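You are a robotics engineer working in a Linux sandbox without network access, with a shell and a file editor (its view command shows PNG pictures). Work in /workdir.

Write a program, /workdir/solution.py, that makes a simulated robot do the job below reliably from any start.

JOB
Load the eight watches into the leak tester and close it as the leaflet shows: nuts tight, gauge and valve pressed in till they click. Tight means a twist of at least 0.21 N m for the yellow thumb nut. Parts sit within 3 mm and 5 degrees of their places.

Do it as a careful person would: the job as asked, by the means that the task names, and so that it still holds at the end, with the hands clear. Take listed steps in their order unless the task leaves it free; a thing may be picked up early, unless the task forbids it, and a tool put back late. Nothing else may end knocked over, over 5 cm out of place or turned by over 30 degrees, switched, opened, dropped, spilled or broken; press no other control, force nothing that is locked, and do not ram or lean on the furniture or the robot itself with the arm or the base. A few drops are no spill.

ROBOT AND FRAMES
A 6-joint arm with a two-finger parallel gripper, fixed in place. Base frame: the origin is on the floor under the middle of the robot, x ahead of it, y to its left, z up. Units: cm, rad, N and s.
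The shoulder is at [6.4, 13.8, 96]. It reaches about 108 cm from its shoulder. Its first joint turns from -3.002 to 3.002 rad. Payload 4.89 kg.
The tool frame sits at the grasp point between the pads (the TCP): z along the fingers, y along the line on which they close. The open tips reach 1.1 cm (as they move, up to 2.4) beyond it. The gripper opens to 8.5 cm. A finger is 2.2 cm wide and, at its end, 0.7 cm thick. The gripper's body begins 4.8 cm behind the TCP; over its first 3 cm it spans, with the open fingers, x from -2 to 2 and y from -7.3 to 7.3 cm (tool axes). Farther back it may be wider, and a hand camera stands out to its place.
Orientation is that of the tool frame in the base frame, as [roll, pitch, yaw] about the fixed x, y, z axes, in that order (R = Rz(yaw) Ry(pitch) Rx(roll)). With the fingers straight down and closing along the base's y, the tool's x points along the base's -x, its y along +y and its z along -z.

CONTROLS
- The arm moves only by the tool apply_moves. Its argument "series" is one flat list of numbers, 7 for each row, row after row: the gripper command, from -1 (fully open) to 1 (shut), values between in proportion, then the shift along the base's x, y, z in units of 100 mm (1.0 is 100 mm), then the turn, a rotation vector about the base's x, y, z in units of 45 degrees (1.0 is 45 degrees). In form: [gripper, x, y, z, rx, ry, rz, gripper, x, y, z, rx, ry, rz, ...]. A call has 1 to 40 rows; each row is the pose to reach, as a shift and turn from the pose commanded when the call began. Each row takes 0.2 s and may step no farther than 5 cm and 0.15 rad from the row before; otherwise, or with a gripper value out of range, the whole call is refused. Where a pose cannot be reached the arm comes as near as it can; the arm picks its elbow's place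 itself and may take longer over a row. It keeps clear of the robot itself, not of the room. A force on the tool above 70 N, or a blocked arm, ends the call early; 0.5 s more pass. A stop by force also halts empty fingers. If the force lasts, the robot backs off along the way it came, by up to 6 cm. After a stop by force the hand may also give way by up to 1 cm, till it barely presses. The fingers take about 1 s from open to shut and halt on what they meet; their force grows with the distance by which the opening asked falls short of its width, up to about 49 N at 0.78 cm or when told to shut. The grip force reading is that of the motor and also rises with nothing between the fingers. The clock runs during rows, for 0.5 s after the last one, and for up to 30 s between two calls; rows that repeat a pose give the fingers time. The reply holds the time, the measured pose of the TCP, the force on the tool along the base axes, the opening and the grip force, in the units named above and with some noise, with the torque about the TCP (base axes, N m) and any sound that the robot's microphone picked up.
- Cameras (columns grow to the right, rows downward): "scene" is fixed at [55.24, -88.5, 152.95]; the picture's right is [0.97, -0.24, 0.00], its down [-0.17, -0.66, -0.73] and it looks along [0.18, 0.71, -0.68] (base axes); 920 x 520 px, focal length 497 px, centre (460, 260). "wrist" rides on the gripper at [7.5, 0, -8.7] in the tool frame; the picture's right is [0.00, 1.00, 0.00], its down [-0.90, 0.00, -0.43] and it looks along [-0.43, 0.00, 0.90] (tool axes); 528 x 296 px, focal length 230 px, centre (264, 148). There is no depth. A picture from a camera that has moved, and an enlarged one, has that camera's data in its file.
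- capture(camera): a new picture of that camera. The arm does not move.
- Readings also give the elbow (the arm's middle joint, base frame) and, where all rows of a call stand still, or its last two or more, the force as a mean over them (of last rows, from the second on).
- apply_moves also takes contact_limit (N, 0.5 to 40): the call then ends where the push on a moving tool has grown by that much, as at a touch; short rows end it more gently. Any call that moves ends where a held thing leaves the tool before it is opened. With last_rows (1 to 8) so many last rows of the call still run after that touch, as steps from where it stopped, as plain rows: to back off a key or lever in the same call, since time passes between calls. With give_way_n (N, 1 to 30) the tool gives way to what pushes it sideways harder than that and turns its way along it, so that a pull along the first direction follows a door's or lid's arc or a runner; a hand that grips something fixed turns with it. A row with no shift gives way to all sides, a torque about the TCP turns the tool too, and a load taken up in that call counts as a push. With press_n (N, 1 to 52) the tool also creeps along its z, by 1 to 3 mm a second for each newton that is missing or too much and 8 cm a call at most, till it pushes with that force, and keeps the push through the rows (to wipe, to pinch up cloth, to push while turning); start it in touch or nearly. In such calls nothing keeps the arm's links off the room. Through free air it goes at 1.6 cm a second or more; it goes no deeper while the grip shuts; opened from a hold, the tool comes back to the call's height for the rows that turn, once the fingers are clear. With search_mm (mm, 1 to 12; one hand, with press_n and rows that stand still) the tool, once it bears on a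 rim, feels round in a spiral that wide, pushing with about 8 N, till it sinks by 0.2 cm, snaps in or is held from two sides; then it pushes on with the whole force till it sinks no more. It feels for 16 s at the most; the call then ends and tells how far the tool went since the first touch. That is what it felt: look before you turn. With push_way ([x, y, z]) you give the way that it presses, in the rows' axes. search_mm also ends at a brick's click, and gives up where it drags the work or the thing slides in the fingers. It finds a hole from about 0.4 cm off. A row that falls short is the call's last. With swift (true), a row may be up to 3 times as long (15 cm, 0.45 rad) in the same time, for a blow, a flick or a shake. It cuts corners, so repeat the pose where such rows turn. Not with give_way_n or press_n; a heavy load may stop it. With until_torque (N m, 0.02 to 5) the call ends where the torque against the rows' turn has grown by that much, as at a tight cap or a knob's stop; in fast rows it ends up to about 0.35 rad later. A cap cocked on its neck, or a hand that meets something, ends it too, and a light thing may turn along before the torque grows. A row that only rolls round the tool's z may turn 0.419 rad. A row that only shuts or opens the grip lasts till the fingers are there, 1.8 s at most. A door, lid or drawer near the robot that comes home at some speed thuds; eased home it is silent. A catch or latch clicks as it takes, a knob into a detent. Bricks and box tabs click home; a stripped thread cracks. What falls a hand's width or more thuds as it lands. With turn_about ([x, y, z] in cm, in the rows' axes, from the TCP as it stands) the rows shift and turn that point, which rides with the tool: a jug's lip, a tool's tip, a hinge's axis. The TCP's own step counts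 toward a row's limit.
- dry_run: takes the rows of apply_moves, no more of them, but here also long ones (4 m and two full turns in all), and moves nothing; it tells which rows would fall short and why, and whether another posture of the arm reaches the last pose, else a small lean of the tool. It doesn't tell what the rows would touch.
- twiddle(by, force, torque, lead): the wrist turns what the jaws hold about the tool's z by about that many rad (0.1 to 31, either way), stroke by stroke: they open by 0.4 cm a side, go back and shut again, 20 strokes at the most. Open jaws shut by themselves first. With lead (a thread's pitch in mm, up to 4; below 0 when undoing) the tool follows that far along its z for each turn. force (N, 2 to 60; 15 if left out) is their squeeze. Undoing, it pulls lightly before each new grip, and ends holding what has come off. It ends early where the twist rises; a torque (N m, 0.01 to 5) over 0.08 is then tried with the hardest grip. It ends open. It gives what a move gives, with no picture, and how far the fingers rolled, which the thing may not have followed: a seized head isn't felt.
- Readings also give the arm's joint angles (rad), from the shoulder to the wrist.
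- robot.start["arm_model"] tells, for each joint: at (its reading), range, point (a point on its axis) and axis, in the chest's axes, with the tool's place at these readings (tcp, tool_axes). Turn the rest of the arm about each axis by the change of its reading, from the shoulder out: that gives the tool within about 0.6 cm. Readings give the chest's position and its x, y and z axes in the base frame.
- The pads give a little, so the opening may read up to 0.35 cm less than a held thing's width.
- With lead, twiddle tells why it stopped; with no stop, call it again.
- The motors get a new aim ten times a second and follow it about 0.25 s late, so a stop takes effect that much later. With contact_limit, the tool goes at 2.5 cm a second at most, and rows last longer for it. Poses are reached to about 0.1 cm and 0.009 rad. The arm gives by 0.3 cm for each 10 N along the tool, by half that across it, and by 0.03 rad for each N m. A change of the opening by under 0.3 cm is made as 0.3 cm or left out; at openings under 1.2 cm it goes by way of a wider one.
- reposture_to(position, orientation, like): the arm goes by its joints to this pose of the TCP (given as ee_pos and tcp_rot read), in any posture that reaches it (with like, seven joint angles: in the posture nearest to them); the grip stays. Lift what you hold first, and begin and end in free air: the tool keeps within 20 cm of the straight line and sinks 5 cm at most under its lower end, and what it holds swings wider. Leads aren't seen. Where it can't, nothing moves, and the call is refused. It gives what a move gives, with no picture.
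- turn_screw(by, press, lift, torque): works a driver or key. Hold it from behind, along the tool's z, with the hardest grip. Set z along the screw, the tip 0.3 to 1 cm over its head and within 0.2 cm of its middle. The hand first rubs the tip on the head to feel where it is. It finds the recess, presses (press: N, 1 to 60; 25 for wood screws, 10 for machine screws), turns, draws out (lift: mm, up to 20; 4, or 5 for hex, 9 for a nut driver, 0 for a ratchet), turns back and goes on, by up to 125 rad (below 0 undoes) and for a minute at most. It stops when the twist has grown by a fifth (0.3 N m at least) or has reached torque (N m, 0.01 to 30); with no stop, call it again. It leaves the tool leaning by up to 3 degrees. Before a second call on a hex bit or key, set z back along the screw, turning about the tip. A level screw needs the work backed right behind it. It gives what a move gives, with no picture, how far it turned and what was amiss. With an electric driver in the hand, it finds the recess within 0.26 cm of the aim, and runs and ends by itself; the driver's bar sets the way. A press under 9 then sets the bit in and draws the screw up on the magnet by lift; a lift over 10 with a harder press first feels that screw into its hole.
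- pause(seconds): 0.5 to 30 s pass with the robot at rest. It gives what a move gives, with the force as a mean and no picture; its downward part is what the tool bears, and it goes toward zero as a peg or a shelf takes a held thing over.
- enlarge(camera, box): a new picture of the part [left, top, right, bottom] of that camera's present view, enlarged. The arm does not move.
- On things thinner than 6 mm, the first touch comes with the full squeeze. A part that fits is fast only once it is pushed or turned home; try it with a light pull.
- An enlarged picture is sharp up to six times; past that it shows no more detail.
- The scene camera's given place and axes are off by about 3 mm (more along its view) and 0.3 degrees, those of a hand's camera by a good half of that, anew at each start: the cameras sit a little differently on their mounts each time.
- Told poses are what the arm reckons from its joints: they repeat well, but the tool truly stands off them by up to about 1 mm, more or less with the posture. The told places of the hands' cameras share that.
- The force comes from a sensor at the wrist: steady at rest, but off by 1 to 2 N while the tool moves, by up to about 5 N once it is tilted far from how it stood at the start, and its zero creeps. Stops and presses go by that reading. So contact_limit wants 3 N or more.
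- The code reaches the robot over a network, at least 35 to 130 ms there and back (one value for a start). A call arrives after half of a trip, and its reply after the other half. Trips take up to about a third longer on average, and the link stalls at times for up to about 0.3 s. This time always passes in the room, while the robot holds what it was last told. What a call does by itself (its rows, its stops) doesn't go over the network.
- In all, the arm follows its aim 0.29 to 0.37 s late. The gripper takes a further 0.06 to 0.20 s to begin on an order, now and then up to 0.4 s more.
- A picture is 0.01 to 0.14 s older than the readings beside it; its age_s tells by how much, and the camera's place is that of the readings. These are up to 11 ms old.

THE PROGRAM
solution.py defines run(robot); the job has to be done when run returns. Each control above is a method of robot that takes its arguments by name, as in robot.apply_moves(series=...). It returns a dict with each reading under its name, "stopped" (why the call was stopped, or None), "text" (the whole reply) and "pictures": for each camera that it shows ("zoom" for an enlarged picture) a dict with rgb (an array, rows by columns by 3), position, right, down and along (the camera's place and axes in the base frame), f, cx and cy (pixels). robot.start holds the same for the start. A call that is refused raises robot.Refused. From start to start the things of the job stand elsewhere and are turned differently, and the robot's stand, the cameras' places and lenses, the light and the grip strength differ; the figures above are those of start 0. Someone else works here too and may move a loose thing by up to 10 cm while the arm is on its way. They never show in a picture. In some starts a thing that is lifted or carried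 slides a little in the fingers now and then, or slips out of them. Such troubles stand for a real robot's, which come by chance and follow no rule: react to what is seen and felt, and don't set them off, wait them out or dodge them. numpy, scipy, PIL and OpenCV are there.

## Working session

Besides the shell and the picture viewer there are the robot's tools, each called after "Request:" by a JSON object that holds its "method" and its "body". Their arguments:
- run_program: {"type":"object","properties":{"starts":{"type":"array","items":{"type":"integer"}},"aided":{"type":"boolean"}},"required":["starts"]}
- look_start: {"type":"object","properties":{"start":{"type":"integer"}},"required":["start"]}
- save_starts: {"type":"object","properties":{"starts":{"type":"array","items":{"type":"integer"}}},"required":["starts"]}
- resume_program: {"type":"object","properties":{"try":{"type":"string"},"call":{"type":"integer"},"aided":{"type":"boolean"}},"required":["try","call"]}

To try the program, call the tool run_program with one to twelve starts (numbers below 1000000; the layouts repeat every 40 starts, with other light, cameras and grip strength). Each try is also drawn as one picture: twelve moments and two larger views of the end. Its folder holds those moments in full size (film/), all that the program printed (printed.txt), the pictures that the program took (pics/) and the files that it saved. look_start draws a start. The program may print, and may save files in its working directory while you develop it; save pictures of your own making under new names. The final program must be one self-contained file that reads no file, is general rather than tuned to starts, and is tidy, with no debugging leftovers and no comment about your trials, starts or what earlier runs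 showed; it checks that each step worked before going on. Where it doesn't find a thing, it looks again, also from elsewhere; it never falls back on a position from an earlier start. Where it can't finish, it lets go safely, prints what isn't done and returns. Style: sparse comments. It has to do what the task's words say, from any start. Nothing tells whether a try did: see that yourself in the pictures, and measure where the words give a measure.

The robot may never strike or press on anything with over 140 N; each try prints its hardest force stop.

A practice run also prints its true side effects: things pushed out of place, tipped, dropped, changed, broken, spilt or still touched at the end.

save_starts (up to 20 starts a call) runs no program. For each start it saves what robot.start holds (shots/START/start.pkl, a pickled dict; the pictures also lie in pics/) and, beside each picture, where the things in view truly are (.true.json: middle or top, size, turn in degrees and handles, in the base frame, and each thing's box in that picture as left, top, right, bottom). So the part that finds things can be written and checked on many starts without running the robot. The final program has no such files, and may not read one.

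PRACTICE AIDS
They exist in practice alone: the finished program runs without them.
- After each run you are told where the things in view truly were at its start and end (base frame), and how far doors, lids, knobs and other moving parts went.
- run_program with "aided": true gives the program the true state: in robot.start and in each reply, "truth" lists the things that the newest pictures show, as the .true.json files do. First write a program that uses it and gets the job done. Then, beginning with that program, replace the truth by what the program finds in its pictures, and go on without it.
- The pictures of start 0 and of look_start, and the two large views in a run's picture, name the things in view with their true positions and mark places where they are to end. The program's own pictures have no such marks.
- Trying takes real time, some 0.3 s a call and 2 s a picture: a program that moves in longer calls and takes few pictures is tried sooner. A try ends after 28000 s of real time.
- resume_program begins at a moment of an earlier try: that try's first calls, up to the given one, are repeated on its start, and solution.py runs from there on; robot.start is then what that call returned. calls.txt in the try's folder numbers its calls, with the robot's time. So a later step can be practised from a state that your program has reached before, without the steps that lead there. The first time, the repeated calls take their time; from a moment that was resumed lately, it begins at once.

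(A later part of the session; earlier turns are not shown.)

```bash
cd /workdir && cat src/5_plan.py src/7_scout.py
```

```text
# Width between the pads, height of the fingertips over the foot, distance from the axis, number of headings.
HOLDS = {"ring": (0.94, 0.08, 7.28, 24), "barrel": (0.61, 5.3, 7.145, 24), "disc": (2.4, 0.85, 0, 4),
         "watch": (3.9, 0.2, 0, 2), "spacer": (2.4, 0.25, 0, 12), "lid": (3.0, 1.5, 0, 12),
         "nut": (2.9, 0.55, 0, 14), "gauge": (4.4, 2.0, 0, 12), "valve": (2.0, 2.2, 0, 12)}
LEANS = (0.0, 0.15, 0.3, 0.45, 0.6, 0.75, 0.9)
# The tilts at which a part may be set down, best first. From the small ones it tips upright.
RESTS = {"watch": (0.0, 0.5, 1.1, PI / 2, PI), "nut": (0.0, 0.35, PI / 2, PI), "spacer": (0.0, 0.7, PI / 2),
         "valve": (LYING["valve"][0][0], PI), "gauge": (LYING["gauge"][0][0], 0.0, PI / 2, PI)}


class Grip:
    """A way to hold a part: the tool's pose in the part's frame, the part's width, and a cost."""

    def __init__(self, tool, width, cost):
        self.tool, self.width, self.cost = tool, width, cost

    def before(self, part, distance):
        """A tool pose on the way in to a part; a barrel on its side is entered through its open end."""
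        pick = part.pose @ self.tool
        endwise = part.kind == "barrel" and tilt_of(part.pose) > 0.7
        return pick @ frame(-UP * 1.4 * distance) if endwise else above(pick, distance)

    def like(self, other):
        _, across, along = (self.tool[:3, :3] * other.tool[:3, :3]).sum(0)
        return abs(across) > 0.93 and along > 0.96 and np.linalg.norm((self.tool - other.tool)[:3, 3]) < 0.6


def pinch(spot, yaw, lean, width):
    """The tool with the lowest corner of its pads at the height of a spot and the pads over it."""
    R = pointing(yaw, lean)
    tip = spot + heading(yaw) * 1.1 * np.cos(lean) * np.clip(lean / 0.8, -1, 1) + UP * 1.1 * abs(np.sin(lean))
    return frame(tip - R[:, 2] * tip_reach(width), R)


def upright_across(axis):
    return unit(UP - axis * axis[2])


def above(pick, height):
    """A pose on the way down to a pick, along which the fingers pass the part."""
    return shifted(pick, upright_across(pick[:3, 1]) * height)


def lying_grips(kind, pose, final):
    """Grips on a valve or gauge that lies on its side."""
    found, stem = [], bearing(-pose[:3, 2])
    spots = ((3.1, 2.0), (1.45, 1.6), (3.9, 2.0), (-0.2, 0.9)) if kind == "valve" else ((2.8, 4.4), (3.2, 4.4))
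    for rank, (along, width) in enumerate(spots[:1] if final else spots):
        middle = carry(pose, UP * along)
        for lean in np.arange(-0.6, 0.9, 0.1):
            rest = abs(tilt_of(pose) - lean)
            depth = 0.5 + 0.11 * along if kind == "valve" else 0.9 + 0.6 * abs(np.sin(lean)) - 0.3 * rank
            for side in (1, -1) if rest < 0.87 or not final else ():
                tool = pinch(middle - UP * depth, stem + (side < 0) * PI, side * lean, width)
                cost = 0.5 * abs(lean) + (1.2 * rest if final else 0.3 * rank) + 0.1 * (side * lean > 0)
                found.append(Grip(inverse(pose) @ tool, width, cost))
    if kind == "valve" and not final:
        for yaw, aside, lean in product((stem + PI / 2, stem - PI / 2), (0.0, 0.8, -0.8), (0.0, 0.4, -0.4)):
            tool = pinch(carry(pose, UP * 1.9) + heading(yaw) * aside - UP * 0.7, yaw, lean, 3.8)
            found.append(Grip(inverse(pose) @ tool, 3.8, 1.2 + 0.3 * abs(aside) + abs(lean)))
    return found


def standing_grips(kind, final):
    width, low, radius, count = HOLDS[kind]
    if not final and kind in ("watch", "disc"):
        count *= 2
    if not final and kind in ("watch", "spacer", "nut"):
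        low = 0.15
    leans = LEANS if not final else LEANS[:5] if kind in ("lid", "gauge", "valve") else LEANS[:1]
    lifts = (0.0, {"ring": 0.15, "watch": 0.27}[kind]) if kind in ("ring", "watch") else (0.0,)
    found = []
    for lean, k, offset, lift in product({side * lean for lean in leans for side in (1, -1)}, range(count), {radius, -radius}, lifts):
        yaw, across = k * 2 * PI / count, 3.3 if kind == "watch" and count == 4 and k % 2 else width
        tool = pinch(heading(yaw + PI / 2) * offset + UP * (low + lift), yaw, lean, across)
        found.append(Grip(tool, across, 2 * abs(lean) + 0.1 * (lean < 0) + 0.2 * (across != width) + 1.5 * (lift > 0)))
    return found


def tumbled_grips(kind, pose):
    """Pinches on a small part that lies in any way, also shallow and off its middle."""
    shape, R, found = SHAPES[kind], pose[:3, :3], []
    pinches = [(R[:, 2], shape.height / 2, shape.height, 1.0)]
    if kind == "watch":
        pinches += [(R[:, 1], 0.55, 3.9, 0.0), (R[:, 0], 0.55, 3.3, 0.5)]
    else:
        level = unit(np.cross(UP + [1e-6, 0, 0], R[:, 2]))
        pinches += [(turned(R[:, 2] * a) @ level, WAISTS[kind], HOLDS[kind][0], 0.0) for a in np.arange(9) * PI / 9]
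    for axis, height, width, cost in (p for p in pinches if abs(p[0][2]) < 0.7):
        middle, up = carry(pose, UP * height), upright_across(axis)
        local = inverse(pose) @ frame(middle, np.column_stack([np.cross(axis, up), axis, up]))
        deepest = min(((middle - carry(pose, shape.cloud)) @ up).max() - 0.15, 0.9)
        asides = (0.0, 0.5, -0.5, 1.0, -1.0) if kind == "watch" else (0.0, 0.4, -0.4)
        for yaw, lean, depth, aside in product((0.0, PI), np.arange(-1.0, 0.9, 0.2), np.arange(deepest, -0.2, -0.28), asides):
            more = 0.5 * abs(lean) + 2 * abs(axis[2]) + 3 * (deepest - depth) + 1.2 * abs(aside)
            found.append(Grip(local @ pinch([aside, 0, -depth], yaw, lean, width), width, 0.8 + cost + more))
    return found


def grips(kind, pose, final):
    """The ways to take a part, cheapest first; by the final ones it can be fitted."""
    tilt, found = tilt_of(pose), []
    if kind in LYING and 0.4 < tilt < 1.75:
        found += lying_grips(kind, pose, final)
    elif tilt < 0.75 or kind in LARGE:
        found += standing_grips(kind, final)
    if kind in SMALL and not final:
        found += tumbled_grips(kind, pose)
    return sorted(found, key=lambda grip: grip.cost)


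def rest_turn(kind, grip, tilt):
    """How a held part is turned to be set down with a tilt, and how awkward that is for the hand."""
    a = np.arange(4) * PI / 2 if kind == "watch" else bearing(grip.tool[:3, 1]) + np.arange(24) * PI / 12
    up = (heading(a) * np.sin(tilt) + UP * np.cos(tilt)) @ grip.tool[:3, :3]
    lean = np.arctan2(-up[:, 0], -up[:, 2])
    under = ((SHAPES[kind].hull - grip.tool[:3, 3]) @ grip.tool[:3, :3] @ up.T).min(0) - (hand_corners(grip.width)[[0, 4]] @ up.T).min((0, 1))
    cost = np.where((lean > -1.1) & (lean < 0.92) & (abs(up[:, 1]) < 0.4) & (under < 0.25), 0.3 * abs(lean) + 3 * abs(up[:, 1]), np.inf)
    return turned(heading(a[cost.argmin()] - PI / 2) * tilt), cost.min()


def laid(kind, R, spot):
    """A part's pose when it rests with its middle over a spot."""
    shape = SHAPES[kind]
    return frame(spot - R[:, 2] * [1, 1, 0] * shape.height / 2 - UP * (shape.cloud @ R[2]).min(), R)


def distance_to_hand(T, width, points):
    local, boxes = (points - T[:3, 3]) @ T[:3, :3], hand_boxes(width)
    local = local[(abs(local[:, 1]) < 9.0) & (abs(local[:, 0]) < np.where(local[:, 2] < -6.7, 11.0, 3.5)) & (local[:, 2] < 4.0), None]
    outside = np.maximum(np.maximum(boxes[:, 0] - local, local - boxes[:, 1]), 0)
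    return np.sqrt((outside ** 2).sum(2).min(initial=2.25))


@lru_cache(maxsize=None)
def hand_corners(width):
    return np.array([box_corners(box) for box in hand_boxes(width)])


def room(T, width, gap, points, floor):
    """The clearance of the hand coming down to a pose with a gap on either side of a part."""
    lowest = np.minimum(*(carry(T, hand_corners(w))[..., 2].min(1) for w in (width, width + 2 * gap)))
    tips, rest = lowest[[0, 1, 4, 5]].min(), np.delete(lowest, [0, 1, 4, 5]).min()
    if tips < floor + 0.02:
        return 0.0
    points = points[points[:, 2] > min(tips, rest - 1.0) - 0.02]
    clear = rest - floor - 0.5
    for height, opening in ((0, width + 2 * gap), (0, width), (1.2, width + 2 * gap), (2.5, width + 2 * gap), (6, width + 2 * gap)):
        if clear > 0:
            clear = min(clear, distance_to_hand(above(T, height), opening, points))
    return clear


class Plan:
    """How a part is taken (with a gap at each finger) and where it is put."""

    def __init__(self, part, grip, gap, goal, cost, final):
        self.part, self.grip, self.gap, self.goal, self.cost, self.final = part, grip, gap, goal, cost, final


class Planner:
    """Chooses grips that the arm reaches and that keep the hand clear of all else."""

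    def __init__(self, arm, bench):
        self.arm, self.bench = arm, bench

    def arm_clear(self, T):
        under = self.arm.underside(T)
        return under[:, 2].min() > self.bench.z + 14 or (under[:, 2] > self.bench.relief()[cells_of(under, 2)] + 1.0).all()

    def pick_cost(self, pose, grip, points, barred=()):
        """The cost of a pick and the gap to leave at each finger."""
        T = pose @ grip.tool
        reached = tilt_of(T) > 2.0 and self.arm.reaches(T, 1.0) and self.arm.reaches(above(T, 4.0), 0.6)
        if reached and not any(map(grip.like, barred)):
            for gap in (0.8, 0.45, 0.25):
                clear = room(T, grip.width, gap, points, self.bench.z)
                if clear > min(0.3, 0.6 * gap) and self.arm_clear(T):
                    return 0.3 / clear + (0.8 - gap) + self.roll_cost(T), gap
        return np.inf, 0.0

    def roll_cost(self, T):
        roll = abs(self.arm.roll(T))
        return 0.04 * roll + max(0.0, roll - 2.7)

    def best_goal(self, kind, grip, goals, others=()):
        """The cheapest of a part's allowed poses for a grip, with its cost."""
        best = np.inf, None
        for goal in goals:
            T = (shifted(goal, UP * (BOSS_TOP - PLATE_TOP)) if kind == "ring" else goal) @ grip.tool
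            cost = self.roll_cost(T) + 0.2 * max(0.0, 3.0 - self.arm.spare(T))
            if cost + 0.2 < best[0] and self.arm.reaches(T, -3.0 if kind == "nut" else 1.0):
                points = self.bench.obstacles(goal[:3, 3], others)
                points = points[np.linalg.norm(points[:, :2] - goal[:2, 3], axis=1) > 0.8]
                clear = room(shifted(T, UP * 0.3 * (kind == "watch")), grip.width, 0.3, points, self.bench.z)
                if clear > 0.25 and cost + 0.3 / clear < best[0] and self.arm_clear(T):
                    best = cost + 0.3 / clear, goal
        return best

    def direct(self, part, goals, pose=None):
        """The best plan that takes a part straight to one of its goals."""
        pose, barred, best = (part.pose, part.barred, None) if pose is None else (pose, (), None)
        points = self.bench.obstacles(pose[:3, 3], self.bench.things(part))
        for grip in grips(part.kind, pose, True):
            if best and grip.cost + 0.4 >= best.cost:
                break
            cost, gap = self.pick_cost(pose, grip, points, barred)
            if cost + grip.cost + 0.2 < (best.cost if best else np.inf):
                more, goal = self.best_goal(part.kind, grip, goals, self.bench.things(part))
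                if cost + grip.cost + more < (best.cost if best else np.inf):
                    best = Plan(part, grip, gap, goal, cost + grip.cost + more, True)
        return best

    def free_poses(self, part, grip, tilt):
        """Resting poses on clear spots of the mat at which a grip can be let go, nearest first."""
        R, cost = rest_turn(part.kind, grip, tilt)
        facing = bearing((part.pose @ grip.tool)[:3, 1]) - bearing(R @ grip.tool[:3, 1])
        for spot in self.bench.free_spots(part, self.arm.hip)[:40] if np.isfinite(cost) else []:
            for turn in np.array([0, 1, -1, 2, -2, 3, -3, 4, -4, 5, -5, 6]) * PI / 6:
                pose = laid(part.kind, turned(UP * (facing + turn)) @ R, spot)
                if self.clear_for(Fit(part.kind, pose), grip, part):
                    yield pose

    def clear_for(self, part, grip, but=None):
        """Whether a part and the arm that sets it down have room."""
        T = part.pose @ grip.tool
        if not (self.arm.reaches(T, 3.0) and self.arm_clear(T)):
            return False
        points = self.bench.obstacles(part.middle, self.bench.things(but), 35.0)
        gaps = np.linalg.norm((points - part.middle)[:, :2], axis=1)
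        return (gaps > SHAPES[part.kind].radius + 1.0).all() and room(T, grip.width, 0.8, points, self.bench.z - 0.3) > 0.8

    def leaned(self, goal, grip):
        """A goal at the edge of the arm's reach, tipped just enough for the hand to get there."""
        axis = heading(bearing(goal[:3, 3] - self.arm.hip) - PI / 2)
        for lean in np.arange(0.0, 0.15, 0.005):
            T = about(goal[:3, 3], axis * lean) @ goal
            if self.arm.spare(shifted(T, UP * 1.5) @ grip.tool) > 0.4:
                break
        return T

    def picks(self, part, pose, tilt):
        """Cost, gap and grip of the picks from a pose after which a part can be set down with a tilt."""
        points = self.bench.obstacles(pose[:3, 3], self.bench.things(part), 35.0)
        choices = [(grip.cost + rest_turn(part.kind, grip, tilt)[1], grip) for grip in grips(part.kind, pose, False)]
        for cost, grip in sorted((c for c in choices if np.isfinite(c[0])), key=lambda c: c[0]):
            more, gap = self.pick_cost(pose, grip, points, part.barred if pose is part.pose else ())
            if np.isfinite(more):
                yield cost + more, gap, grip

    def indirect(self, part, goals):
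        """A plan that lays a part down where it can be taken afresh, and nearer to upright if it has tumbled."""
        rests = RESTS.get(part.kind, (0.0,))
        for rank, tilt in enumerate(rests):
            if rank and tilt > tilt_of(part.pose) + 0.8:
                break
            for cost, gap, grip in sorted(islice(self.picks(part, part.pose, tilt), 30), key=lambda c: c[0])[:5]:
                for pose in islice(self.free_poses(part, grip, tilt), 12 if rank else 30):
                    if not goals or self.direct(part, goals, pose) or any(any(self.picks(part, pose, t)) for t in rests[:rank]):
                        return Plan(part, grip, gap, pose, cost, False)
        return None
class Scout:
    """Makes the map of the bench, and finds the parts that are not where it has them."""

    def __init__(self, hand):
        self.hand, self.arm, self.bench = hand, hand.arm, None
        self.reference, self.upset = None, False

    def find_tester(self):
        hand, scene = self.hand, View(self.hand.robot.start["pictures"]["scene"])
        mat = largest(mat_cells(scene))
        centre = np.median(CELLS[mat], axis=0) if mat.sum() > 500 else np.append(1.5 * self.arm.pose[:2, 3], BENCH)
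        ahead = bearing(centre - self.arm.hip)
        for inward, aside in ((12, 0), (4, 25), (4, -25), (22, 0), (12, 50), (12, -50)):
            point = centre - inward * heading(ahead) + aside * heading(ahead + PI / 2)
            self.arm.move(hand.facing(point, 52, bearing(point - self.arm.hip), 0.1))
            view = hand.look()
            fits = [match(view, "base", place, BENCH, 2.0) for place, _ in seeds(view, "base", BENCH, view.uncovered([]))]
            best = max((fit for fit in fits if fit.seen > 200), key=lambda fit: fit.support, default=None)
            log("base", best)  #DBG
            if best and best.support > 0.6:
                plate = carry(best.pose, heading(np.arange(24) * PI / 12) * 8 + UP * PLATE_TOP)
                grey = np.median(view.sample(view.rgb, view.project(plate)), axis=0)
                hand.gain = grey.mean() / grey
                self.bench = hand.bench = Bench(best.pose)
                self.bench.add_mat(scene)
                return
        raise Trouble("the tester was not found")

    def survey(self):
        """Finds the leaflet, gauges the hand's camera on the tester, and maps the loose parts."""
        hand, bench, yaw = self.hand, self.bench, yaw_of(self.bench.base)
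        for ahead in (14, 24):
            if bench.leaflet_foot is None:
                hand.face(carry(bench.base, (ahead, 0, 0)), 56, yaw, 0.15)
                view = hand.look()
                bench.add_mat(view)
                bench.find_leaflet(view)
        views = []
        for turn, lean in ((-1.5, 0.0), (-0.8, 0.5), (0.0, 0.0), (0.8, 0.5), (1.5, 0.0), (2.4, -0.45)):
            hand.face(carry(bench.base, UP * 2), 27, yaw + turn, lean)
            views.append(hand.look())
        hand.mount, bench.base = calibrate(views, bench.base)
        bench.z = bench.base[2, 3]
        keep("calib", views, "base", bench.base)  #DBG
        spots = carry(bench.base, [(-13, 36, 0), (8, 36, 0), (8, -3, 0), (-13, -3, 0), (-13, -43, 0), (8, -43, 0)])
        hand.level = np.median([self.look_at(spot, 48, yaw).level for spot in spots])
        log("map", show(bench.base), hand.level, *["\n   %s r%.2f" % (fit, fit.rank) for fit in sorted(bench.loose, key=lambda f: f.kind)])  #DBG
        self.record()

    def look_at(self, point, distance, yaw):
        self.hand.face(point, distance, yaw, 0.05)
        view = self.hand.look(point, 0.32 * distance)
        self.bench.add_mat(view)
        self.bench.update(view)
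        keep("scout", [view], "base", self.bench.base)  #DBG
        return view

    def top_view(self):
        middle = carry(self.bench.base, UP * 4)
        self.hand.face(middle, 38, yaw_of(self.bench.base) - 1.5, -0.2)
        return self.hand.look(middle, 14.5)

    def record(self):
        """Keeps a picture of the tester as it should be."""
        self.reference = self.top_view()

    def check_tester(self, kind, turn):
        """Maps a part that has fallen onto the tester."""
        bench, view = self.bench, self.top_view()
        steps = np.arange(-15.0, 15.0, 0.12)
        places = np.dstack(np.meshgrid(steps, steps, [3.0], indexing="ij")) + bench.base[:3, 3]
        free = np.minimum(*(v.sample(v.uncovered(bench.known), v.project(places)) for v in (view, self.reference)))
        spots = blobs(changed(view, self.reference, places) & (free > 0.5), places, 0.8, 30.0)
        spots = [spot for spot in spots if bench.on_tester(spot, 2.0)]
        log("changes", np.round(spots, 1).tolist())  #DBG
        keep("top", [view, self.reference], kind, bench.base)  #DBG
        self.upset |= bool(spots)
        if spots and kind in LARGE and kind in bench.last_seen:
            self.inspect_from_above(kind, bench.last_seen[kind], turn)
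        for spot in spots[:3]:
            if bench.lacking(kind) > 0:
                self.inspect(kind, bench.landings(kind, view.eye, spot), turn)

    def measure(self, kind, middles, turn=0.0, hints=()):
        """How a part lies that has its middle near one of some points, or None."""
        bench, shape = self.bench, SHAPES[kind]
        point = middles[0] + UP * min(2.0, (middles[-1][2] - middles[0][2]) / 2)
        views = self.hand.views_around(point, shape.radius + 3.2, yaw_of(bench.base) + turn)
        if len(views) < 2:
            return None
        others = [(other, T) for other, T in bench.tester + bench.known if apart(T, frame(point)) < SHAPES[other].radius + 12]
        twins = [shape.middle(T) for other, T in others if other == kind]

        def possible(fit):
            sunk = bench.z - carry(fit.pose, shape.hull)[:, 2].min()
            return sunk < (0.6 if kind in LARGE else 0.35) and all(np.linalg.norm(fit.middle - twin) > 0.8 for twin in twins)

        fits = [polish(views, kind, T, others, 0.3) for T in hints]
        fits = list(filter(possible, fits + [other for fit in fits for other in lookalikes(views, fit, others)]))
        for middle in middles:
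            if not any(fit.merit > 0.8 for fit in fits):
                fits += filter(possible, locate(views, kind, middle, others))
        best = max(fits, key=lambda fit: fit.evidence, default=Fit(kind, np.eye(4)))
        log("INSPECT", np.round(middles[0], 1), len(middles), best, truth_near(self.hand.robot, kind, point))  #DBG
        keep("inspect", views, kind, best.pose, middles, others)  #DBG
        return best if best.support > (0.55 if kind == "watch" else 0.45) and best.colour > 0.55 and best.seen > 40 else None

    def inspect(self, kind, middles, turn=0.0, hints=()):
        fit = self.measure(kind, middles, turn, hints)
        if fit:
            self.bench.enter(fit)

    def inspect_from_above(self, kind, place, turn):
        self.inspect(kind, self.bench.landings(kind, place + UP * 40, place), turn)

    def search(self, kind):
        """Looks on the tester, where a part was last seen, and all over the mat, till all of its kind are known."""
        bench = self.bench
        last = bench.last_seen.get(kind, bench.base[:3, 3]) * [1, 1, 0] + UP * bench.z
        log("SEARCH", kind, bench.lacking(kind))  #DBG
        for turn, start in ((0.0, 0.0), (1.5, 9.0), (-1.5, 4.0)):
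            spots = carry(bench.base, [(x + start, y + 2 * start, 0) for x in range(-36, 37, 18) for y in range(-96, 97, 24)])
            spots = [p for p in spots if bench.inland(p) > -2 and not bench.behind_leaflet(p) and np.linalg.norm((p - self.arm.hip)[:2]) < 112]
            tried = []
            self.check_tester(kind, turn)
            for spot in [last] + sorted(spots, key=lambda p: np.linalg.norm(p - last)):
                if bench.lacking(kind) <= 0:
                    return
                view = self.look_at(spot, 36, yaw_of(bench.base) + turn)
                for place in sorted(bench.oddities(view, kind), key=lambda p: np.linalg.norm(p - last)):
                    if bench.lacking(kind) > 0 and all(np.linalg.norm(place - p) > 2.5 for p in tried):
                        tried.append(place)
                        self.inspect(kind, bench.landings(kind, view.eye, place), turn)
                if spot is last and kind in LARGE and bench.lacking(kind) > 0:
                    self.inspect_from_above(kind, last, turn)

    def finds_more(self, kind):
        lacking = self.bench.lacking(kind)
        if lacking > 0:
            self.search(kind)
        return self.bench.lacking(kind) < lacking

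    def check_seat(self, place):
        """Looks whether a part that went missing blocks a seat."""
        for kind in self.bench.last_seen:
            if kind in SMALL and self.bench.lacking(kind) > 0:
                self.inspect_from_above(kind, place, 0.8)
```

```bash
cd /workdir && cat src/6_hand.py
```

```text
class Load:
    """A held part: its pose in the tool frame and how it looked when it was taken."""

    def __init__(self, kind, pose, width, bias, support):
        self.kind, self.pose, self.width, self.bias, self.support = kind, pose, width, bias, support

    @property
    def grip(self):
        return Grip(inverse(self.pose), self.width, 0.0)


class Hand:
    """The gripper with its camera: looks, travels, takes, presses and lets go."""

    def __init__(self, robot):
        self.robot, self.arm = robot, Arm(robot)
        self.optics = View(robot.start["pictures"]["wrist"])
        self.lens = inverse(self.arm.pose) @ self.optics.given
        self.mount, self.gain, self.level = np.eye(4), 1.0, 70.0
        self.bench, self.held = None, None

    def look(self, point=None, span=0.0):
        """A picture, enlarged so that it shows a span on all sides of a point."""
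        if point is None:
            picture = self.robot.capture(camera="wrist")["pictures"]["wrist"]
        else:
            q, size = carry(inverse(self.arm.pose @ self.lens @ self.mount), point), self.optics.size
            half = np.clip(span * self.optics.f / q[2] / size[1], 1 / 12, 0.49) * size
            middle = np.clip(q[:2] / q[2] * self.optics.f + self.optics.centre, half, size - half)
            box = [float(v) for v in (*(middle - half), *(middle + half))]
            picture = self.robot.enlarge(camera="wrist", box=box)["pictures"]["zoom"]
        return View(picture, self.mount, self.gain, self.arm.pose, self.arm.width, self.level)

    def views_of(self, kind, T, held=False):
        """Close pictures of a part. A held part rides with the camera, so they are tied to the tool."""
        shape = SHAPES[kind]
        views = [self.look(shape.middle(T), shape.radius + 1.3)]
        for spot in carry(T, STUDS + UP * 1.4) if kind == "lid" else carry(T, [UP * 1.7]) if kind == "disc" else []:
            if views[0].sees(spot[None], [(kind, T)])[0]:
                views.append(self.look(spot, 2.2))
        for view in views if held else []:
            view.given = self.arm.pose @ self.lens
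            view.remount(self.mount)
        return views

    def facing(self, point, distance, yaw, lean=0.0):
        """A tool pose from which the camera has a point in clear view."""
        for more in np.arange(0.0, 0.7, 0.1):
            R = turned(heading(bearing(point - self.arm.hip) - PI / 2) * more) @ pointing(yaw, lean)
            T = frame(point - R @ (self.lens[:3, 3] + distance * unit([-0.24, 0, 0.97])), R)
            if self.arm.spare(T) > 1.0:
                break
        return self.arm.within(T, 1.0)

    def face(self, point, distance, yaw, lean=0.0):
        for farther in (0, 8, 16, 24):
            T = self.raised(self.facing(point, distance + farther, yaw, lean))
            if self.leaflet_gap([T]) > 5.0:
                break
        self.travel(self.arm.within(T))

    def views_around(self, point, span, start):
        """Pictures of a place from three sides from which little hides it."""
        choices, views, sights = [], [], []
        probes = point + np.vstack([UP * 0.8, heading(np.arange(6) * PI / 3) * span / 4 + UP * 0.3])
        for yaw, lean in product(start + np.arange(8) * PI / 4, (0.35, 0.0)):
            T = self.raised(self.facing(point, max(30.0, 2.4 * span), yaw, lean))
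            if self.arm.reaches(T) and self.leaflet_gap([T]) > 5.0:
                eye, hidden = carry(T, self.lens[:3, 3]), np.zeros(len(probes), bool)
                for kind, S in self.bench.tester:
                    hidden |= SHAPES[kind].hides(carry(inverse(S), probes), carry(inverse(S), eye), 0.0)
                choices.append((T, unit(eye - point), 0.3 * lean - 1.2 * hidden.mean()))
        for _ in range(min(3, len(choices))):
            T, sight, _ = max(choices, key=lambda c: c[2] + min([0.8] + [np.linalg.norm(c[1] - s) for s in sights]))
            sights.append(sight)
            self.travel(T)
            views.append(self.look(point, span))
        return views

    @property
    def load(self):
        """The held part where it is now."""
        return [(self.held.kind, self.arm.pose @ self.held.pose)] if self.held else []

    def body(self):
        """Points of the hand and its load, in the tool frame."""
        points = [hand_corners(1.0)[0]]
        for box in hand_boxes(self.arm.width):
            axes = [np.linspace(low, high, int((high - low) / 1.6) + 2) for low, high in box.T]
            points.append(np.stack(np.meshgrid(*axes), -1).reshape(-1, 3))
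        if self.held:
            points.append(carry(self.held.pose, SHAPES[self.held.kind].cloud))
        return np.vstack(points)

    def raised(self, T, over=0.0):
        lack = max(self.bench.ceiling, over) - np.vstack([carry(T, self.body()), self.arm.underside(T)])[:, 2].min()
        return shifted(T, UP * max(lack, 0.0))

    def over_all(self, way):
        """A way with one rise and one fall that keeps a load clear of all that is known."""
        relief, body = self.bench.relief(), self.body()
        need = np.array([T[2, 3] + np.clip((relief[cells_of(P, 2)] + 1.5 - P[:, 2]).max(), 0, self.raised(T)[2, 3] - T[2, 3])
                         for T in way for P in [np.vstack([carry(T, body), self.arm.underside(T)])]])
        need = np.max([need, np.append(need[1:], 0), np.append(0, need[:-1])], axis=0)
        need = np.minimum(np.maximum.accumulate(need), np.maximum.accumulate(need[::-1])[::-1])
        return [shifted(T, UP * (z - T[2, 3])) for T, z in zip(way, need)]

    def leaflet_gap(self, poses):
        if not len(self.bench.leaflet):
            return np.inf
        body = self.body()
        return cKDTree(self.bench.leaflet).query(np.vstack([carry(T, body) for T in poses]))[0].min()

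    def go(self, *goals, **options):
        stopped = self.arm.move(*goals, **options)
        if self.held and (self.arm.empty or "left the tool" in (stopped or "")):
            raise Slipped
        return stopped

    def travel(self, goal):
        """Goes up, across above everything on the bench, and down to a goal."""
        arm = self.arm
        for pull in (0.0, 6.0, 12.0, 20.0):
            ends = [shifted(T, -pull * heading(bearing(T[:3, 3] - arm.hip))) for T in (arm.aim, goal)]
            way = [arm.aim] + arm.steps(arm.aim, ends[0], 2.0) + arm.steps(*ends, 2.0 if self.held else 3.8) + arm.steps(ends[1], goal, 2.0)
            way = [arm.within(T, 0.5) for T in (self.over_all(way) if self.held else map(self.raised, way))]
            if self.leaflet_gap(way) > min(3.0, self.leaflet_gap([way[0], way[-1]]) - 0.1):
                break
        first, last = (shifted(T, UP * min(4.0, high[2, 3] - T[2, 3])) for T, high in ((arm.aim, way[0]), (goal, way[-1])))
        path = [arm.aim, first, *way, last, goal]
        path = [b for a, b in zip(path, path[1:]) if np.linalg.norm(a - b) > 0.01]
        if path and self.go(*path, rest=2, pace=2.5 if self.held else 4.0):
            raise Setback("the arm was stopped on its way")
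        arm.resync()

    def withdraw(self, over=0.0):
        self.travel(self.arm.within(self.raised(self.arm.aim, over), 0.5))

    def close_on(self, part, grip, final):
        """Shuts the fingers and measures how the part sits between them; False if it is not there."""
        self.arm.open(grip.width - 0.3 if part.kind in ("watch", "spacer", "nut") else 0.0)
        log("closed", self.arm.width, self.arm.state["grasp_force"])  #DBG
        if self.arm.empty or not grip.width - 0.5 < self.arm.width < grip.width + 0.3:
            return False
        tool, near = self.arm.pose, self.bench.near(part)
        views = self.views_of(part.kind, part.pose, True)
        fit = refit(views, part.kind, part.pose, near, part.inspected)
        if part.inspected and tilt_of(part.pose) < 1.0:
            fit = max(fit, *(refine(views, part.kind, fit.pose, LOOSE, near, r) for r in (0.15, 0.4)), key=lambda fit: fit.support)
        free = refine(views, part.kind, fit.pose, LOOSE, others=near, reach=0.08)
        log("gripped", fit, "free", show(inverse(fit.pose) @ free.pose), "in tool", show(inverse(tool) @ fit.pose @ grip.tool))  #DBG
        keep("grip", views, part.kind, fit.pose)  #DBG
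        self.held = Load(part.kind, inverse(tool) @ fit.pose, self.arm.width, inverse(free.pose) @ fit.pose, fit.support)
        if part.kind == "watch" and final and crown_side(views[0], fit.pose) < 0:
            self.held.pose, self.held.bias = self.held.pose @ HALF_TURN, HALF_TURN @ self.held.bias @ HALF_TURN
        self.bench.loose.remove(part)
        return True

    def has_slid(self):
        """Measures the load again and tells whether it has moved in the fingers."""
        held, tool = self.held, self.arm.pose
        was, axes = tool @ held.pose, tool[:3, :3]
        views = self.views_of(held.kind, was, True)
        fits = [refine(views, held.kind, was, LOOSE, reach=reach) for reach in (0.08, 0.3)]
        if max(fit.support for fit in fits) < 0.9 * held.support:
            pads = carry(tool, UP * (tip_reach(held.width) - 0.5))
            swings = [about(pads, axes[:, 1] * angle) @ was for angle in 0.5 * np.sinh(np.arange(-15, 16) * 0.12)]
            if held.kind in ("disc", "lid", "nut"):
                swings += [was @ frame(yaw=angle) for angle in np.arange(-12, 13) * 0.03]
            for T in scan(views[:1], held.kind, swings, grid(1.2, 17, axes[:, 0], axes[:, 2]), 0.15, keep=4):
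                fits.append(refine(views, held.kind, T, LOOSE, reach=0.2))
        best, same = max(fits, key=lambda fit: fit.support), judge(views, held.kind, was)
        now = best.pose @ held.bias
        slid = best.support > same.support + 0.04 and displacement(held.kind, was, now) > 0.1
        log("in hand", best, "same %.2f of %.2f" % (same.support, held.support), "change", show(inverse(was) @ now), "SLID" if slid else "")  #DBG
        keep("hand", views, held.kind, was)  #DBG
        if slid:
            held.pose = inverse(tool) @ now
        return slid

    def holding_at(self, goal, height=0.0):
        """The tool pose that has the load at a height over its goal."""
        return shifted(goal, UP * height) @ inverse(self.held.pose)

    def height_over(self, goal):
        return self.load[0][1][2, 3] - goal[2, 3]

    def lower(self, goal, start, force=6.0):
        """Brings the load down onto its goal till it touches; returns the height that is left."""
        if not self.go(self.holding_at(goal, start), pace=0.5, contact_limit=force):
            self.arm.resync()
            self.go(self.holding_at(goal, -0.6), pace=0.4, contact_limit=force, rest=0)
        log("lowered", show(inverse(goal) @ self.load[0][1]), self.arm.state["force"])  #DBG
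        return self.height_over(goal)

    def press(self, force, rows=8, **options):
        """Pushes straight down, then eases off."""
        for push, rest, more in ((force, rows, options), (2.0, 5, {})):
            self.go(self.arm.aim, rest=rest, press_n=push, push_way=[0.0, 0.0, -1.0], **more)
            self.arm.aim = self.arm.pose

    def push_at(self, poses, clearance, force=0.0):
        """Touches or presses with the shut fingers at the first of some poses that has room."""
        arm, bench = self.arm, self.bench
        for T in poses:
            over, points = shifted(T, UP * 2.8), bench.obstacles(T[:3, 3], bench.things())
            if arm.reaches(T, 1.0) and arm.reaches(over) and room(T, 0.0, 0.0, points, bench.z) > clearance:
                arm.open(0.0)
                self.travel(over)
                if self.go(T, pace=0.4, contact_limit=10.0, rest=0) and force:
                    self.press(force, 15)
                self.go(over)
                self.withdraw()
                arm.open(5.0)
                return

    def let_go(self, gap=0.3):
        width, self.held = self.held.width, None
        self.arm.open(width + 0.2 + 2 * gap)
```

```bash
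cd /workdir && cat src/8_job.py src/9_debug.py
```

```text
LID_SEAT, THREAD_START, NUT_SEAT = 8.6, 10.66, 9.9
PITCH, TIGHT = 1.25, 0.32
# The push that the pads can pass on without sliding.
GRIP_PUSH = 28.0
# The height at which a part has arrived when it touches, if not nearly none.
ARRIVED = {"ring": 1.25, "valve": 0.8, "gauge": 0.6, "lid": 0.17, "watch": 0.32}


class Seat:
    """A kind of part, the poses in which it may end, and the height at which it meets its guide."""

    def __init__(self, kind, goals, entry):
        self.kind, self.goals, self.entry = kind, goals, entry

    def vacant(self, bench):
        taken = [T[:3, 3] for kind, T in bench.fitted if kind == self.kind]
        return [goal for goal in self.goals if all(np.linalg.norm(goal[:3, 3] - p) > 1.5 for p in taken)]

    def goal_of(self, T):
        """The goal in which a part with a pose sits, or None."""
        shape, nut = SHAPES[self.kind], self.kind == "nut"
        for goal in self.goals:
            off = inverse(goal) @ T
            square = shape.period is None or nut or abs(wrap(yaw_of(off), shape.period)) < 0.1
            level = tilt_of(off) < min(0.25 / shape.radius + 0.01, 0.1)
            if square and level and np.linalg.norm(off[:2, 3]) < 0.3 and (-1.1 if nut else -0.4) < off[2, 3] < 0.3:
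                return goal
        return None


class Job:
    def __init__(self, robot):
        self.robot, self.hand = robot, Hand(robot)
        self.arm, self.scout = self.hand.arm, Scout(self.hand)
        self.bench, self.planner, self.pockets = None, None, None
        self.done, self.doubted = [], []

    def begin(self):
        if self.bench: return  #DBG
        self.scout.find_tester()
        self.bench, self.planner = self.scout.bench, Planner(self.arm, self.scout.bench)
        self.scout.survey()

    def choose(self, kind, goals):
        """The next pick toward a goal: straight in, by way of a free spot, or to make room."""
        bench, planner = self.bench, self.planner
        while True:
            parts = bench.fallen or bench.all_of(kind)
            straight = filter(None, (planner.direct(part, goals) for part in parts if part.kind == kind))
            straight = sorted(straight, key=lambda plan: plan.cost - 2 * plan.part.rank)
            aside = (planner.indirect(part, goals if part.kind == kind else None) for part in parts)
            making_room = (planner.indirect(other, None) for part in parts for other in bench.neighbours(part))
            hides_watches = bench.fallen and self.pockets and kind in LARGE
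            plan = next(filter(None, chain(aside if hides_watches else [], straight, aside, making_room)), None)
            if plan:
                return plan
            if any(part.barred for part in parts):
                for part in parts:
                    part.barred = []
            elif not self.scout.finds_more(kind):
                raise Trouble("no %s could be found or reached" % kind)

    def reach_for(self, plan):
        """Brings the open fingers just over a part and measures it; False if things are not as planned."""
        hand, arm, bench, part, grip = self.hand, self.arm, self.bench, plan.part, plan.grip
        planned = part.pose
        hand.travel(arm.within(hand.raised(grip.before(part, 3.5))))
        arm.open(grip.width + 2 * plan.gap)
        view = hand.look()
        keep("wide", [view], part.kind, part.pose)  #DBG
        bench.add_mat(view)
        bench.update(view)
        if part in bench.loose and (part.rank < 1.0 or part.kind in LYING) and not part.inspected:
            if not bench.examine(part, [hand.look(part.middle, SHAPES[part.kind].radius + 2.5)], True):
                return self.doubt(part, grip)
        if part not in bench.loose or displacement(part.kind, planned, part.pose) > 1.0:
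            log("not as planned", part, part in bench.loose)  #DBG
            return False
        points, pick = bench.obstacles(part.middle, bench.things(part)), part.pose @ grip.tool
        if room(pick, grip.width, plan.gap, points, bench.z - 0.1) < 0.1 or hand.go(grip.before(part, 3.5), contact_limit=6.0):
            log("BARRED on the way")  #DBG
            part.barred.append(grip)
            return False
        if not bench.examine(part, hand.views_of(part.kind, part.pose)):
            return self.doubt(part, grip)
        return displacement(part.kind, planned, part.pose) < 1.5

    def doubt(self, part, grip):
        """Looks afresh for a part that is not as the map had it; if that recurs, from other sides and for another grip."""
        log("DOUBT", part)  #DBG
        bench, kind = self.bench, part.kind
        times = len(overlapping(kind, part.middle, self.doubted))
        self.doubted.append(part)
        self.hand.withdraw()
        if times % 2 == 0:
            self.scout.look_at(part.middle, 36, bearing(part.middle - self.arm.hip))
        if bench.lacking(kind) > 0 and not overlapping(kind, part.middle, bench.sure):
            self.scout.inspect(kind, [part.middle], 0.4 * times, [part.pose])
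        for again in overlapping(kind, part.middle, bench.all_of(kind)) if times > 1 else []:
            again.barred = part.barred + [grip]
        return False

    def take(self, plan):
        """Picks a part up; returns False if that did not work."""
        hand, arm, bench, part, grip = self.hand, self.arm, self.bench, plan.part, plan.grip
        if not self.reach_for(plan):
            return False
        pick = part.pose @ grip.tool
        hand.go(grip.before(part, 3.0), rest=0)
        blocked = hand.go(pick, pace=0.5, contact_limit=5.0)
        if blocked and arm.pose[2, 3] < pick[2, 3] + 0.25:
            blocked = hand.go(above(arm.aim, 0.12))
        if blocked or not hand.close_on(part, grip, plan.final):
            log("BARRED", blocked, arm.pose[2, 3] - pick[2, 3], arm.width)  #DBG
            arm.open(grip.width + 2 * plan.gap)
            hand.go(grip.before(part, 3.0))
            part.barred.append(grip)
            return False
        if part.kind == "ring" and not bench.fixed and part.pose[2, 3] > bench.z + 0.6 and not bench.on_tester(part.middle, 6.0):
            bench.fixed.append(("stand", frame([*part.pose[:2, 3], bench.z])))
        return True

    def lay_down(self, goal=None):
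        """Sets the load on a free spot of the mat; returns its pose there."""
        hand, bench, kind = self.hand, self.bench, self.hand.held.kind
        for _ in range(5):
            if goal is None:
                poses = (self.planner.free_poses(Fit(*hand.load[0]), hand.held.grip, tilt) for tilt in RESTS.get(kind, (0.0,)))
                goal = next(chain.from_iterable(poses), None)
            if goal is None:
                break
            hand.travel(self.arm.within(hand.raised(hand.holding_at(goal))))
            bench.update(hand.look(), hand.load)
            hand.has_slid()
            part = Fit(kind, goal, rank=1.2)
            if self.planner.clear_for(part, hand.held.grip):
                hand.travel(hand.holding_at(goal, 2.5))
                if hand.lower(goal, 2.0, 4.0) < 0.7:
                    hand.let_go(0.5)
                    hand.withdraw()
                    bench.last_seen[kind] = part.middle
                    if tilt_of(goal) < 0.1:
                        bench.loose.append(part)
                    return goal
                bench.fixed.append(("block", frame([*goal[:2, 3], bench.z])))
            goal = None
        raise Trouble("there was no room to set the %s down" % kind)

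    def fill(self, seat):
        """Fits parts till a seat is full, starting afresh whenever something goes amiss."""
        hand, bench, lost, tries = self.hand, self.bench, None, Counter()
        while seat.vacant(bench):
            tries[len(bench.fitted)] += 1
            if tries[len(bench.fitted)] > 24:
                raise Trouble("the %s could not be fitted" % seat.kind)
            try:
                if hand.held:
                    self.lay_down()
                if lost:
                    self.scout.search(lost)
                    lost = None
                if self.scout.upset and not bench.fallen:
                    self.restore_watches()
                if self.accept_fallen(seat) or not seat.vacant(bench):
                    continue
                plan = self.choose(seat.kind, seat.vacant(bench))
                log("\nplan", plan.part, "final" if plan.final else "RELAY", "tool", show(plan.part.pose @ plan.grip.tool), "cost %.2f" % plan.cost, plan.gap, "goal", show(plan.goal))  #DBG
                if not self.take(plan):
                    continue
                if not plan.final:
                    lost = plan.part.kind if tilt_of(self.lay_down(plan.goal)) > 0.1 else None
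                    continue
                goal = self.insert(seat)
                if goal is not None and not self.confirm(seat, goal):
                    lost = seat.kind
            except Slipped:
                lost, T = hand.load[0]
                log("SLIPPED", lost, show(T), self.arm.state["time"], self.arm.width, self.arm.state["grasp_force"], extra(self.arm.state))  #DBG
                hand.held, bench.last_seen[lost] = None, SHAPES[lost].middle(T)
            except Setback as setback:
                log("SETBACK", setback)  #DBG

    def restore_watches(self):
        """Looks at each uncovered watch after a fall, and puts back any that was knocked out of its pocket."""
        bench, missing = self.bench, False
        for thing in [thing for thing in bench.fitted if thing[0] == "watch"] if self.pockets else []:
            if self.pockets.goal_of(thing[1]) is not None:
                self.hand.face(thing[1][:3, 3], 20, yaw_of(bench.base) - 1.5)
                bench.fitted = [other for other in bench.fitted if other is not thing]
                missing |= not self.confirm(self.pockets, thing[1])
        if missing:
            self.scout.search("watch")
        self.scout.upset = False
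        if self.pockets and self.pockets.vacant(bench):
            self.fill(self.pockets)
        else:
            self.scout.record()

    def accept_fallen(self, seat):
        """Leaves a part that needs no more than to lie in its seat where it has fallen into it."""
        for part in self.bench.all_of(seat.kind) if seat.kind in LARGE + ("spacer",) else []:
            goal = seat.goal_of(part.pose)
            if goal is not None:
                self.bench.loose.remove(part)
                self.confirm(seat, goal)
                return True
        return False

    def insert(self, seat):
        """Brings the load into its seat and lets go; returns its pose there, or None if it did not go in."""
        hand, kind = self.hand, seat.kind
        for attempt in range(5):
            goal = self.planner.best_goal(kind, hand.held.grip, seat.vacant(self.bench), self.bench.things())[1]
            if goal is None:
                return None
            aimed = self.planner.leaned(goal, hand.held.grip)
            hover = max(seat.entry + 0.8, 2.2)
            hand.travel(hand.holding_at(aimed, hover))
            if hand.has_slid():
                continue
            arrived = ARRIVED.get(kind, 0.25)
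            left = hand.lower(aimed, seat.entry + 0.4)
            if arrived < left < seat.entry + 0.3 and (attempt or kind == "lid"):
                hand.press(10.0, search_mm=3.0)
                left = hand.height_over(aimed)
                log("FELT", left, show(inverse(aimed) @ hand.load[0][1]))  #DBG
            if left <= arrived:
                self.fasten(kind, aimed)
                if hand.held:
                    hand.let_go()
                hand.withdraw(goal[2, 3] + SHAPES[kind].height + 1.0)
                return goal
            log("STUCK", kind, left)  #DBG
            hand.go(hand.holding_at(aimed, hover), pace=1.0)
        self.lay_down()
        self.scout.check_seat(goal[:3, 3])
        return None

    def fasten(self, kind, goal):
        """What a part needs once it touches its seat."""
        hand = self.hand
        if kind == "barrel":
            for _ in range(5):
                if apart(hand.load[0][1], goal) > 0.045:
                    hand.lower(goal, 0.4)
        if kind == "nut":
            hand.held = None
            self.turn_nut(33.0, 0.07, 3)
        if kind in ("valve", "gauge"):
            self.arm.heard = ""
            hand.press(GRIP_PUSH, 15)

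    def turn_nut(self, angle, torque, stops=1):
        """Screws the nut between the fingers down; tells whether that ended at the torque."""
        if FAST: self.arm.open(3.9); return True  #DBG
        reached = False
        while angle > 0.5 and stops:
            state = self.robot.twiddle(by=min(angle, 17.0), force=15.0, torque=torque, lead=PITCH)
            log("twiddle", state["ee_pos"], state["fingers rolled"], state["stopped"], extra(state))  #DBG
            self.arm.state = state
            self.arm.aim = self.arm.pose
            reached = "twist" in (state["stopped"] or "")
            angle -= max(abs(state["fingers rolled"]), 2.0)
            stops -= bool(state["stopped"])
        self.arm.open(3.9)
        return reached

    def bed_ring(self, ring, goal):
        """Presses the ring down on the side where it hangs on the boss."""
        sides = product(bearing(-ring[:3, 2]) + np.array([0.0, 0.25, -0.25, 0.5, -0.5]), (PI / 2, -PI / 2))
        self.hand.push_at((pinch(goal[:3, 3] + heading(a) * 8.1 + UP * 0.3, a + turn, 0.0, 0.0) for a, turn in sides), 0.12)

    def push_home(self, fit, goal):
        """Presses on the top of a valve or gauge that stands in its port till it clicks; returns its new fit."""
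        kind, height = fit.kind, SHAPES[fit.kind].height
        for force in (42.0, 52.0, 52.0):
            if not self.arm.latched and fit.merit > 0.5 and apart(fit.pose, goal) < 0.4:
                poses = [pinch(goal[:3, 3] + UP * (height - 0.4), k * PI / 6, lean, 0.0) for lean in LEANS[:3] for k in range(12)]
                self.hand.push_at(sorted(poses, key=lambda T: self.planner.roll_cost(T) - tilt_of(T)), 0.6, force)
                fit = placed(self.hand.views_of(kind, goal), kind, goal, self.bench.tester)
                log("PUSHED", force, self.arm.heard, fit, show(inverse(goal) @ fit.pose))  #DBG
        return fit

    def confirm(self, seat, goal):
        """Checks in pictures that a part sits in its place, else maps it as loose; False if it is not to be seen."""
        hand, bench, kind = self.hand, self.bench, seat.kind
        seated = shifted(goal, UP * (NUT_SEAT + 0.1 - THREAD_START)) if kind == "nut" else goal
        if FAST: seated = goal  #DBG
        views = hand.views_of(kind, seated)
        fit = placed(views, kind, seated, bench.tester)
        log("placed", fit, show(inverse(seated) @ fit.pose))  #DBG
        keep("placed", views, kind, seated)  #DBG
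        if kind == "ring" and seat.goal_of(fit.pose) is None and apart(fit.pose, goal) < 0.4:
            self.bed_ring(fit.pose, goal)
        if kind in ("valve", "gauge"):
            fit = self.push_home(fit, goal)
        if fit.merit < 0.5 or seat.goal_of(fit.pose) is None:
            bench.last_seen[kind] = SHAPES[kind].middle(seated)
            fit = self.scout.measure(kind, [bench.last_seen[kind]], hints=[seated, fit.pose])
            if fit is None:
                return False
            if seat.goal_of(fit.pose) is None:
                bench.enter(fit)
                return True
        if kind in ("valve", "gauge") and not self.arm.latched:
            raise Trouble("the %s did not click" % kind)
        if kind == "disc":
            seated = goal @ frame(yaw=wrap(yaw_of(fit.pose) - yaw_of(goal), PI / 2))
            seated = settle(views, kind, seated, bench.tester, 0.1).pose
        bench.fitted.append((kind, shifted(seated, UP * (fit.pose[2, 3] - seated[2, 3])) if kind == "nut" else seated))
        if kind in ("disc", "lid"):
            self.pockets = None
        if not self.scout.upset:
            self.scout.record()
        return True

    def around(self, z, count, spot=(0, 0)):
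        """The poses at a spot of the tester, turned in equal steps."""
        return [self.bench.base @ frame((spot[0], spot[1], z), yaw=k * 2 * PI / count) for k in range(count)]

    def fit_part(self, kind, z, top, count=24, spot=(0, 0)):
        self.fill(Seat(kind, self.around(z, count, spot), top - z))

    def load_watches(self):
        disc = [T for kind, T in self.bench.fitted if kind == "disc"][-1]
        goals = [disc @ frame(heading(a) * POCKET + UP * DISC_PLATE, yaw=a) for a in np.arange(4) * PI / 2]
        self.pockets = Seat("watch", goals, 0.5)
        self.fill(self.pockets)

    def fit_nuts(self):
        """Runs all nuts down before any is tightened, so that the lid stays level."""
        for stud in STUDS:
            self.fit_part("nut", THREAD_START, STUD_TOP, 14, stud)
        for _ in range(2):
            for k in sorted(range(-3, 0), key=lambda k: -self.bench.fitted[k][1][2, 3]):
                self.tighten(k)
        self.scout.record()

    def tighten(self, index):
        """Turns a fitted nut till the twist is reached, and sees that it then bears on the lid."""
        hand, bench, grip = self.hand, self.bench, grips("nut", np.eye(4), True)[0]
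        for _ in range(3):
            nut = bench.fitted[index][1]
            goals = [nut @ frame(yaw=a) for a in np.arange(14) * PI / 7]
            goal = self.planner.best_goal("nut", grip, goals, [("base", bench.base)])[1]
            if goal is None:
                break
            pick = self.planner.leaned(goal, grip) @ grip.tool
            self.arm.open(4.2)
            hand.travel(shifted(pick, UP * 2.8))
            if FAST: return  #DBG
            hand.go(pick, pace=0.5, contact_limit=5.0)
            tight = self.turn_nut(34.0, TIGHT)
            hand.withdraw()
            seated = shifted(nut, UP * (bench.z + NUT_SEAT - nut[2, 3]))
            fit = placed(hand.views_of("nut", seated), "nut", seated, bench.tester[:-3])
            log("tightened", tight, fit, show(inverse(seated) @ fit.pose))  #DBG
            bench.fitted[index] = "nut", shifted(nut, UP * (fit.pose[2, 3] - nut[2, 3]))
            if tight and fit.merit > 0.5 and fit.pose[2, 3] < seated[2, 3] + 0.3:
                return
        raise Trouble("a nut did not get tight")

    def steps(self):
        return [("ring", lambda: self.fit_part("ring", PLATE_TOP, BOSS_TOP + 0.2)),
                ("lower disc", lambda: self.fit_part("disc", BOSS_TOP, POST_TOP, 4)),
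                ("lower watches", self.load_watches),
                ("lower spacer", lambda: self.fit_part("spacer", 4.4, POST_TOP)),
                ("upper disc", lambda: self.fit_part("disc", 5.6, POST_TOP, 4)),
                ("upper watches", self.load_watches),
                ("upper spacer", lambda: self.fit_part("spacer", 7.2, POST_TOP)),
                ("barrel", lambda: self.fit_part("barrel", 2.1, STUD_TOP)),
                ("lid", lambda: self.fit_part("lid", LID_SEAT, STUD_TOP - 0.4, 3)),
                ("nuts", self.fit_nuts),
                ("valve", lambda: self.fit_part("valve", PORT[2] - 1.0, PORT[2], 24, PORT)),
                ("gauge", lambda: self.fit_part("gauge", LID_SEAT + 2.5, LID_SEAT + 3.5))]

    def finish(self):
        """Sets down whatever is still held and takes the hand clear."""
        if self.bench:
            if self.hand.held:
                with suppress(Trouble):
                    self.lay_down()
            if self.hand.held:
                self.hand.let_go()
            self.hand.withdraw()


def run(robot):
    robot = Counted(robot)  #DBG
    job = Job(robot)
    job = resumed(robot) or job  #DBG
    try:
        job.begin()
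        for name, step in job.steps()[len(job.done):]:
            checkpoint(job, name)  #DBG
            step()
            job.done.append(name)
    except (Trouble, robot.Refused) as trouble:
        print("Stopped: %s. Not done: %s." % (trouble, ", ".join(name for name, _ in job.steps() if name not in job.done)))
    with suppress(Trouble, robot.Refused):
        job.finish()
import pickle, time
LOG = []
FAST = False


def log(*a):
    if not LOG:
        LOG.append(open("log.txt", "w"))
    print(*a, file=LOG[0], flush=True)


def extra(state):
    known = ("time", "ee_pos", "tcp_rot", "force", "mean force", "moment", "grip_width", "grasp_force", "joint", "elbow", "chest", "stopped")
    return " | ".join(l[:200] for l in state["text"].split("\n") if not l.startswith(known))


def show(T):
    return "[%.2f %.2f %.2f y%.1f t%.1f]" % (*T[:3, 3], np.degrees(yaw_of(T)), np.degrees(tilt_of(T)))


KEPT = [0]


def keep(tag, views, *data):
    KEPT[0] += 1
    slim = [dict(rgb=np.clip(v.rgb, 0, 255).astype(np.uint8), f=v.f, cx=v.centre[0], cy=v.centre[1], position=v.eye, right=v.pose[:3, 0], down=v.pose[:3, 1], along=v.pose[:3, 2], tool=v.tool, width=2 * v.hand[0, 0, 1], level=v.level) for v in views]
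    pickle.dump((slim, *data), open("k%03d_%s_%s.pkl" % (KEPT[0], tag, data[0]), "wb"))


def unkeep(path):
    slim, *data = pickle.load(open(path, "rb"))
    return [[View(p, tool=p["tool"], width=p["width"], level=p.get("level", 70.0)) for p in slim], *data]


def truth_near(robot, kind, point):
    word = {"ring": "sealing ring", "lid": "pressure lid"}.get(kind, kind)
    near = [t for t in getattr(robot, "seen", []) if word in t["name"] and "centre" in t]
    near.sort(key=lambda t: np.linalg.norm(np.array(t["centre"]) - point))
    return "TRUTH " + str([(t["centre"], t.get("yaw"), t.get("tilt")) for t in near[:1]])


class Counted:
    def __init__(self, robot):
        self.inner, self.start, self.calls = robot, robot.start, 0
        self.Refused, self.seen, self.now = robot.Refused, [], robot.start
        if RESUME:
            self.start = pickle.load(open(RESUME, "rb"))["start"]

    def __getattr__(self, name):
        def call(**k):
            self.calls += 1
            r = getattr(self.inner, name)(**k)
            if r.get("truth"):
                self.seen = r["truth"]
            return r
        return call


def checkpoint(job, name):
    hand, bench = job.hand, job.bench
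    state = dict(calls=job.robot.calls, done=job.done, lens=hand.lens, mount=hand.mount, gain=hand.gain, level=hand.level, aim=job.arm.aim, grip=job.arm.grip, start=START[0],
                 bench={k: v for k, v in vars(bench).items() if k != "loose"}, loose=[vars(f) for f in bench.loose])
    pickle.dump(state, open("c%03d.pkl" % job.robot.calls, "wb"))
    log("\n=====", name, "call", job.robot.calls, "time", job.arm.state["time"], "cpu %.0f" % time.process_time())


START = [None]


def resumed(robot):
    if not RESUME:
        START[0] = {k: v for k, v in robot.start.items()}
        return None
    state = pickle.load(open(RESUME, "rb"))
    now, robot.start, robot.calls = getattr(robot, "now", {}), state["start"], state["calls"]
    START[0] = state["start"]
    job = Job(robot)
    job.done, hand = state["done"], job.hand
    hand.lens, hand.mount, hand.gain, job.arm.aim, job.arm.grip = (state[k] for k in ("lens", "mount", "gain", "aim", "grip"))
    if "ee_pos" in now:
        job.arm.state = now
    if job.arm.aim is None:
        job.arm.aim = job.arm.pose
    hand.level = state.get("level", 70.0)
    job.scout.bench = hand.bench = job.bench = Bench(state["bench"]["base"])
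    vars(job.bench).update(state["bench"])
    for d in state["loose"]:
        job.bench.loose.append(Fit(d["kind"], d["pose"]))
        vars(job.bench.loose[-1]).update(d)
    job.planner = Planner(job.arm, job.bench)
    kinds = [k for k, _ in job.bench.fitted]
    if "lid" not in kinds and "watch" in kinds[-6:] and kinds[-1] != "disc":
        disc = [T for kind, T in job.bench.fitted if kind == "disc"][-1]
        job.pockets = Seat("watch", [disc @ frame(heading(a) * POCKET + UP * DISC_PLATE, yaw=a) for a in np.arange(4) * PI / 2], 0.5)
    if "ee_pos" in now:
        job.scout.record()
    return job
```

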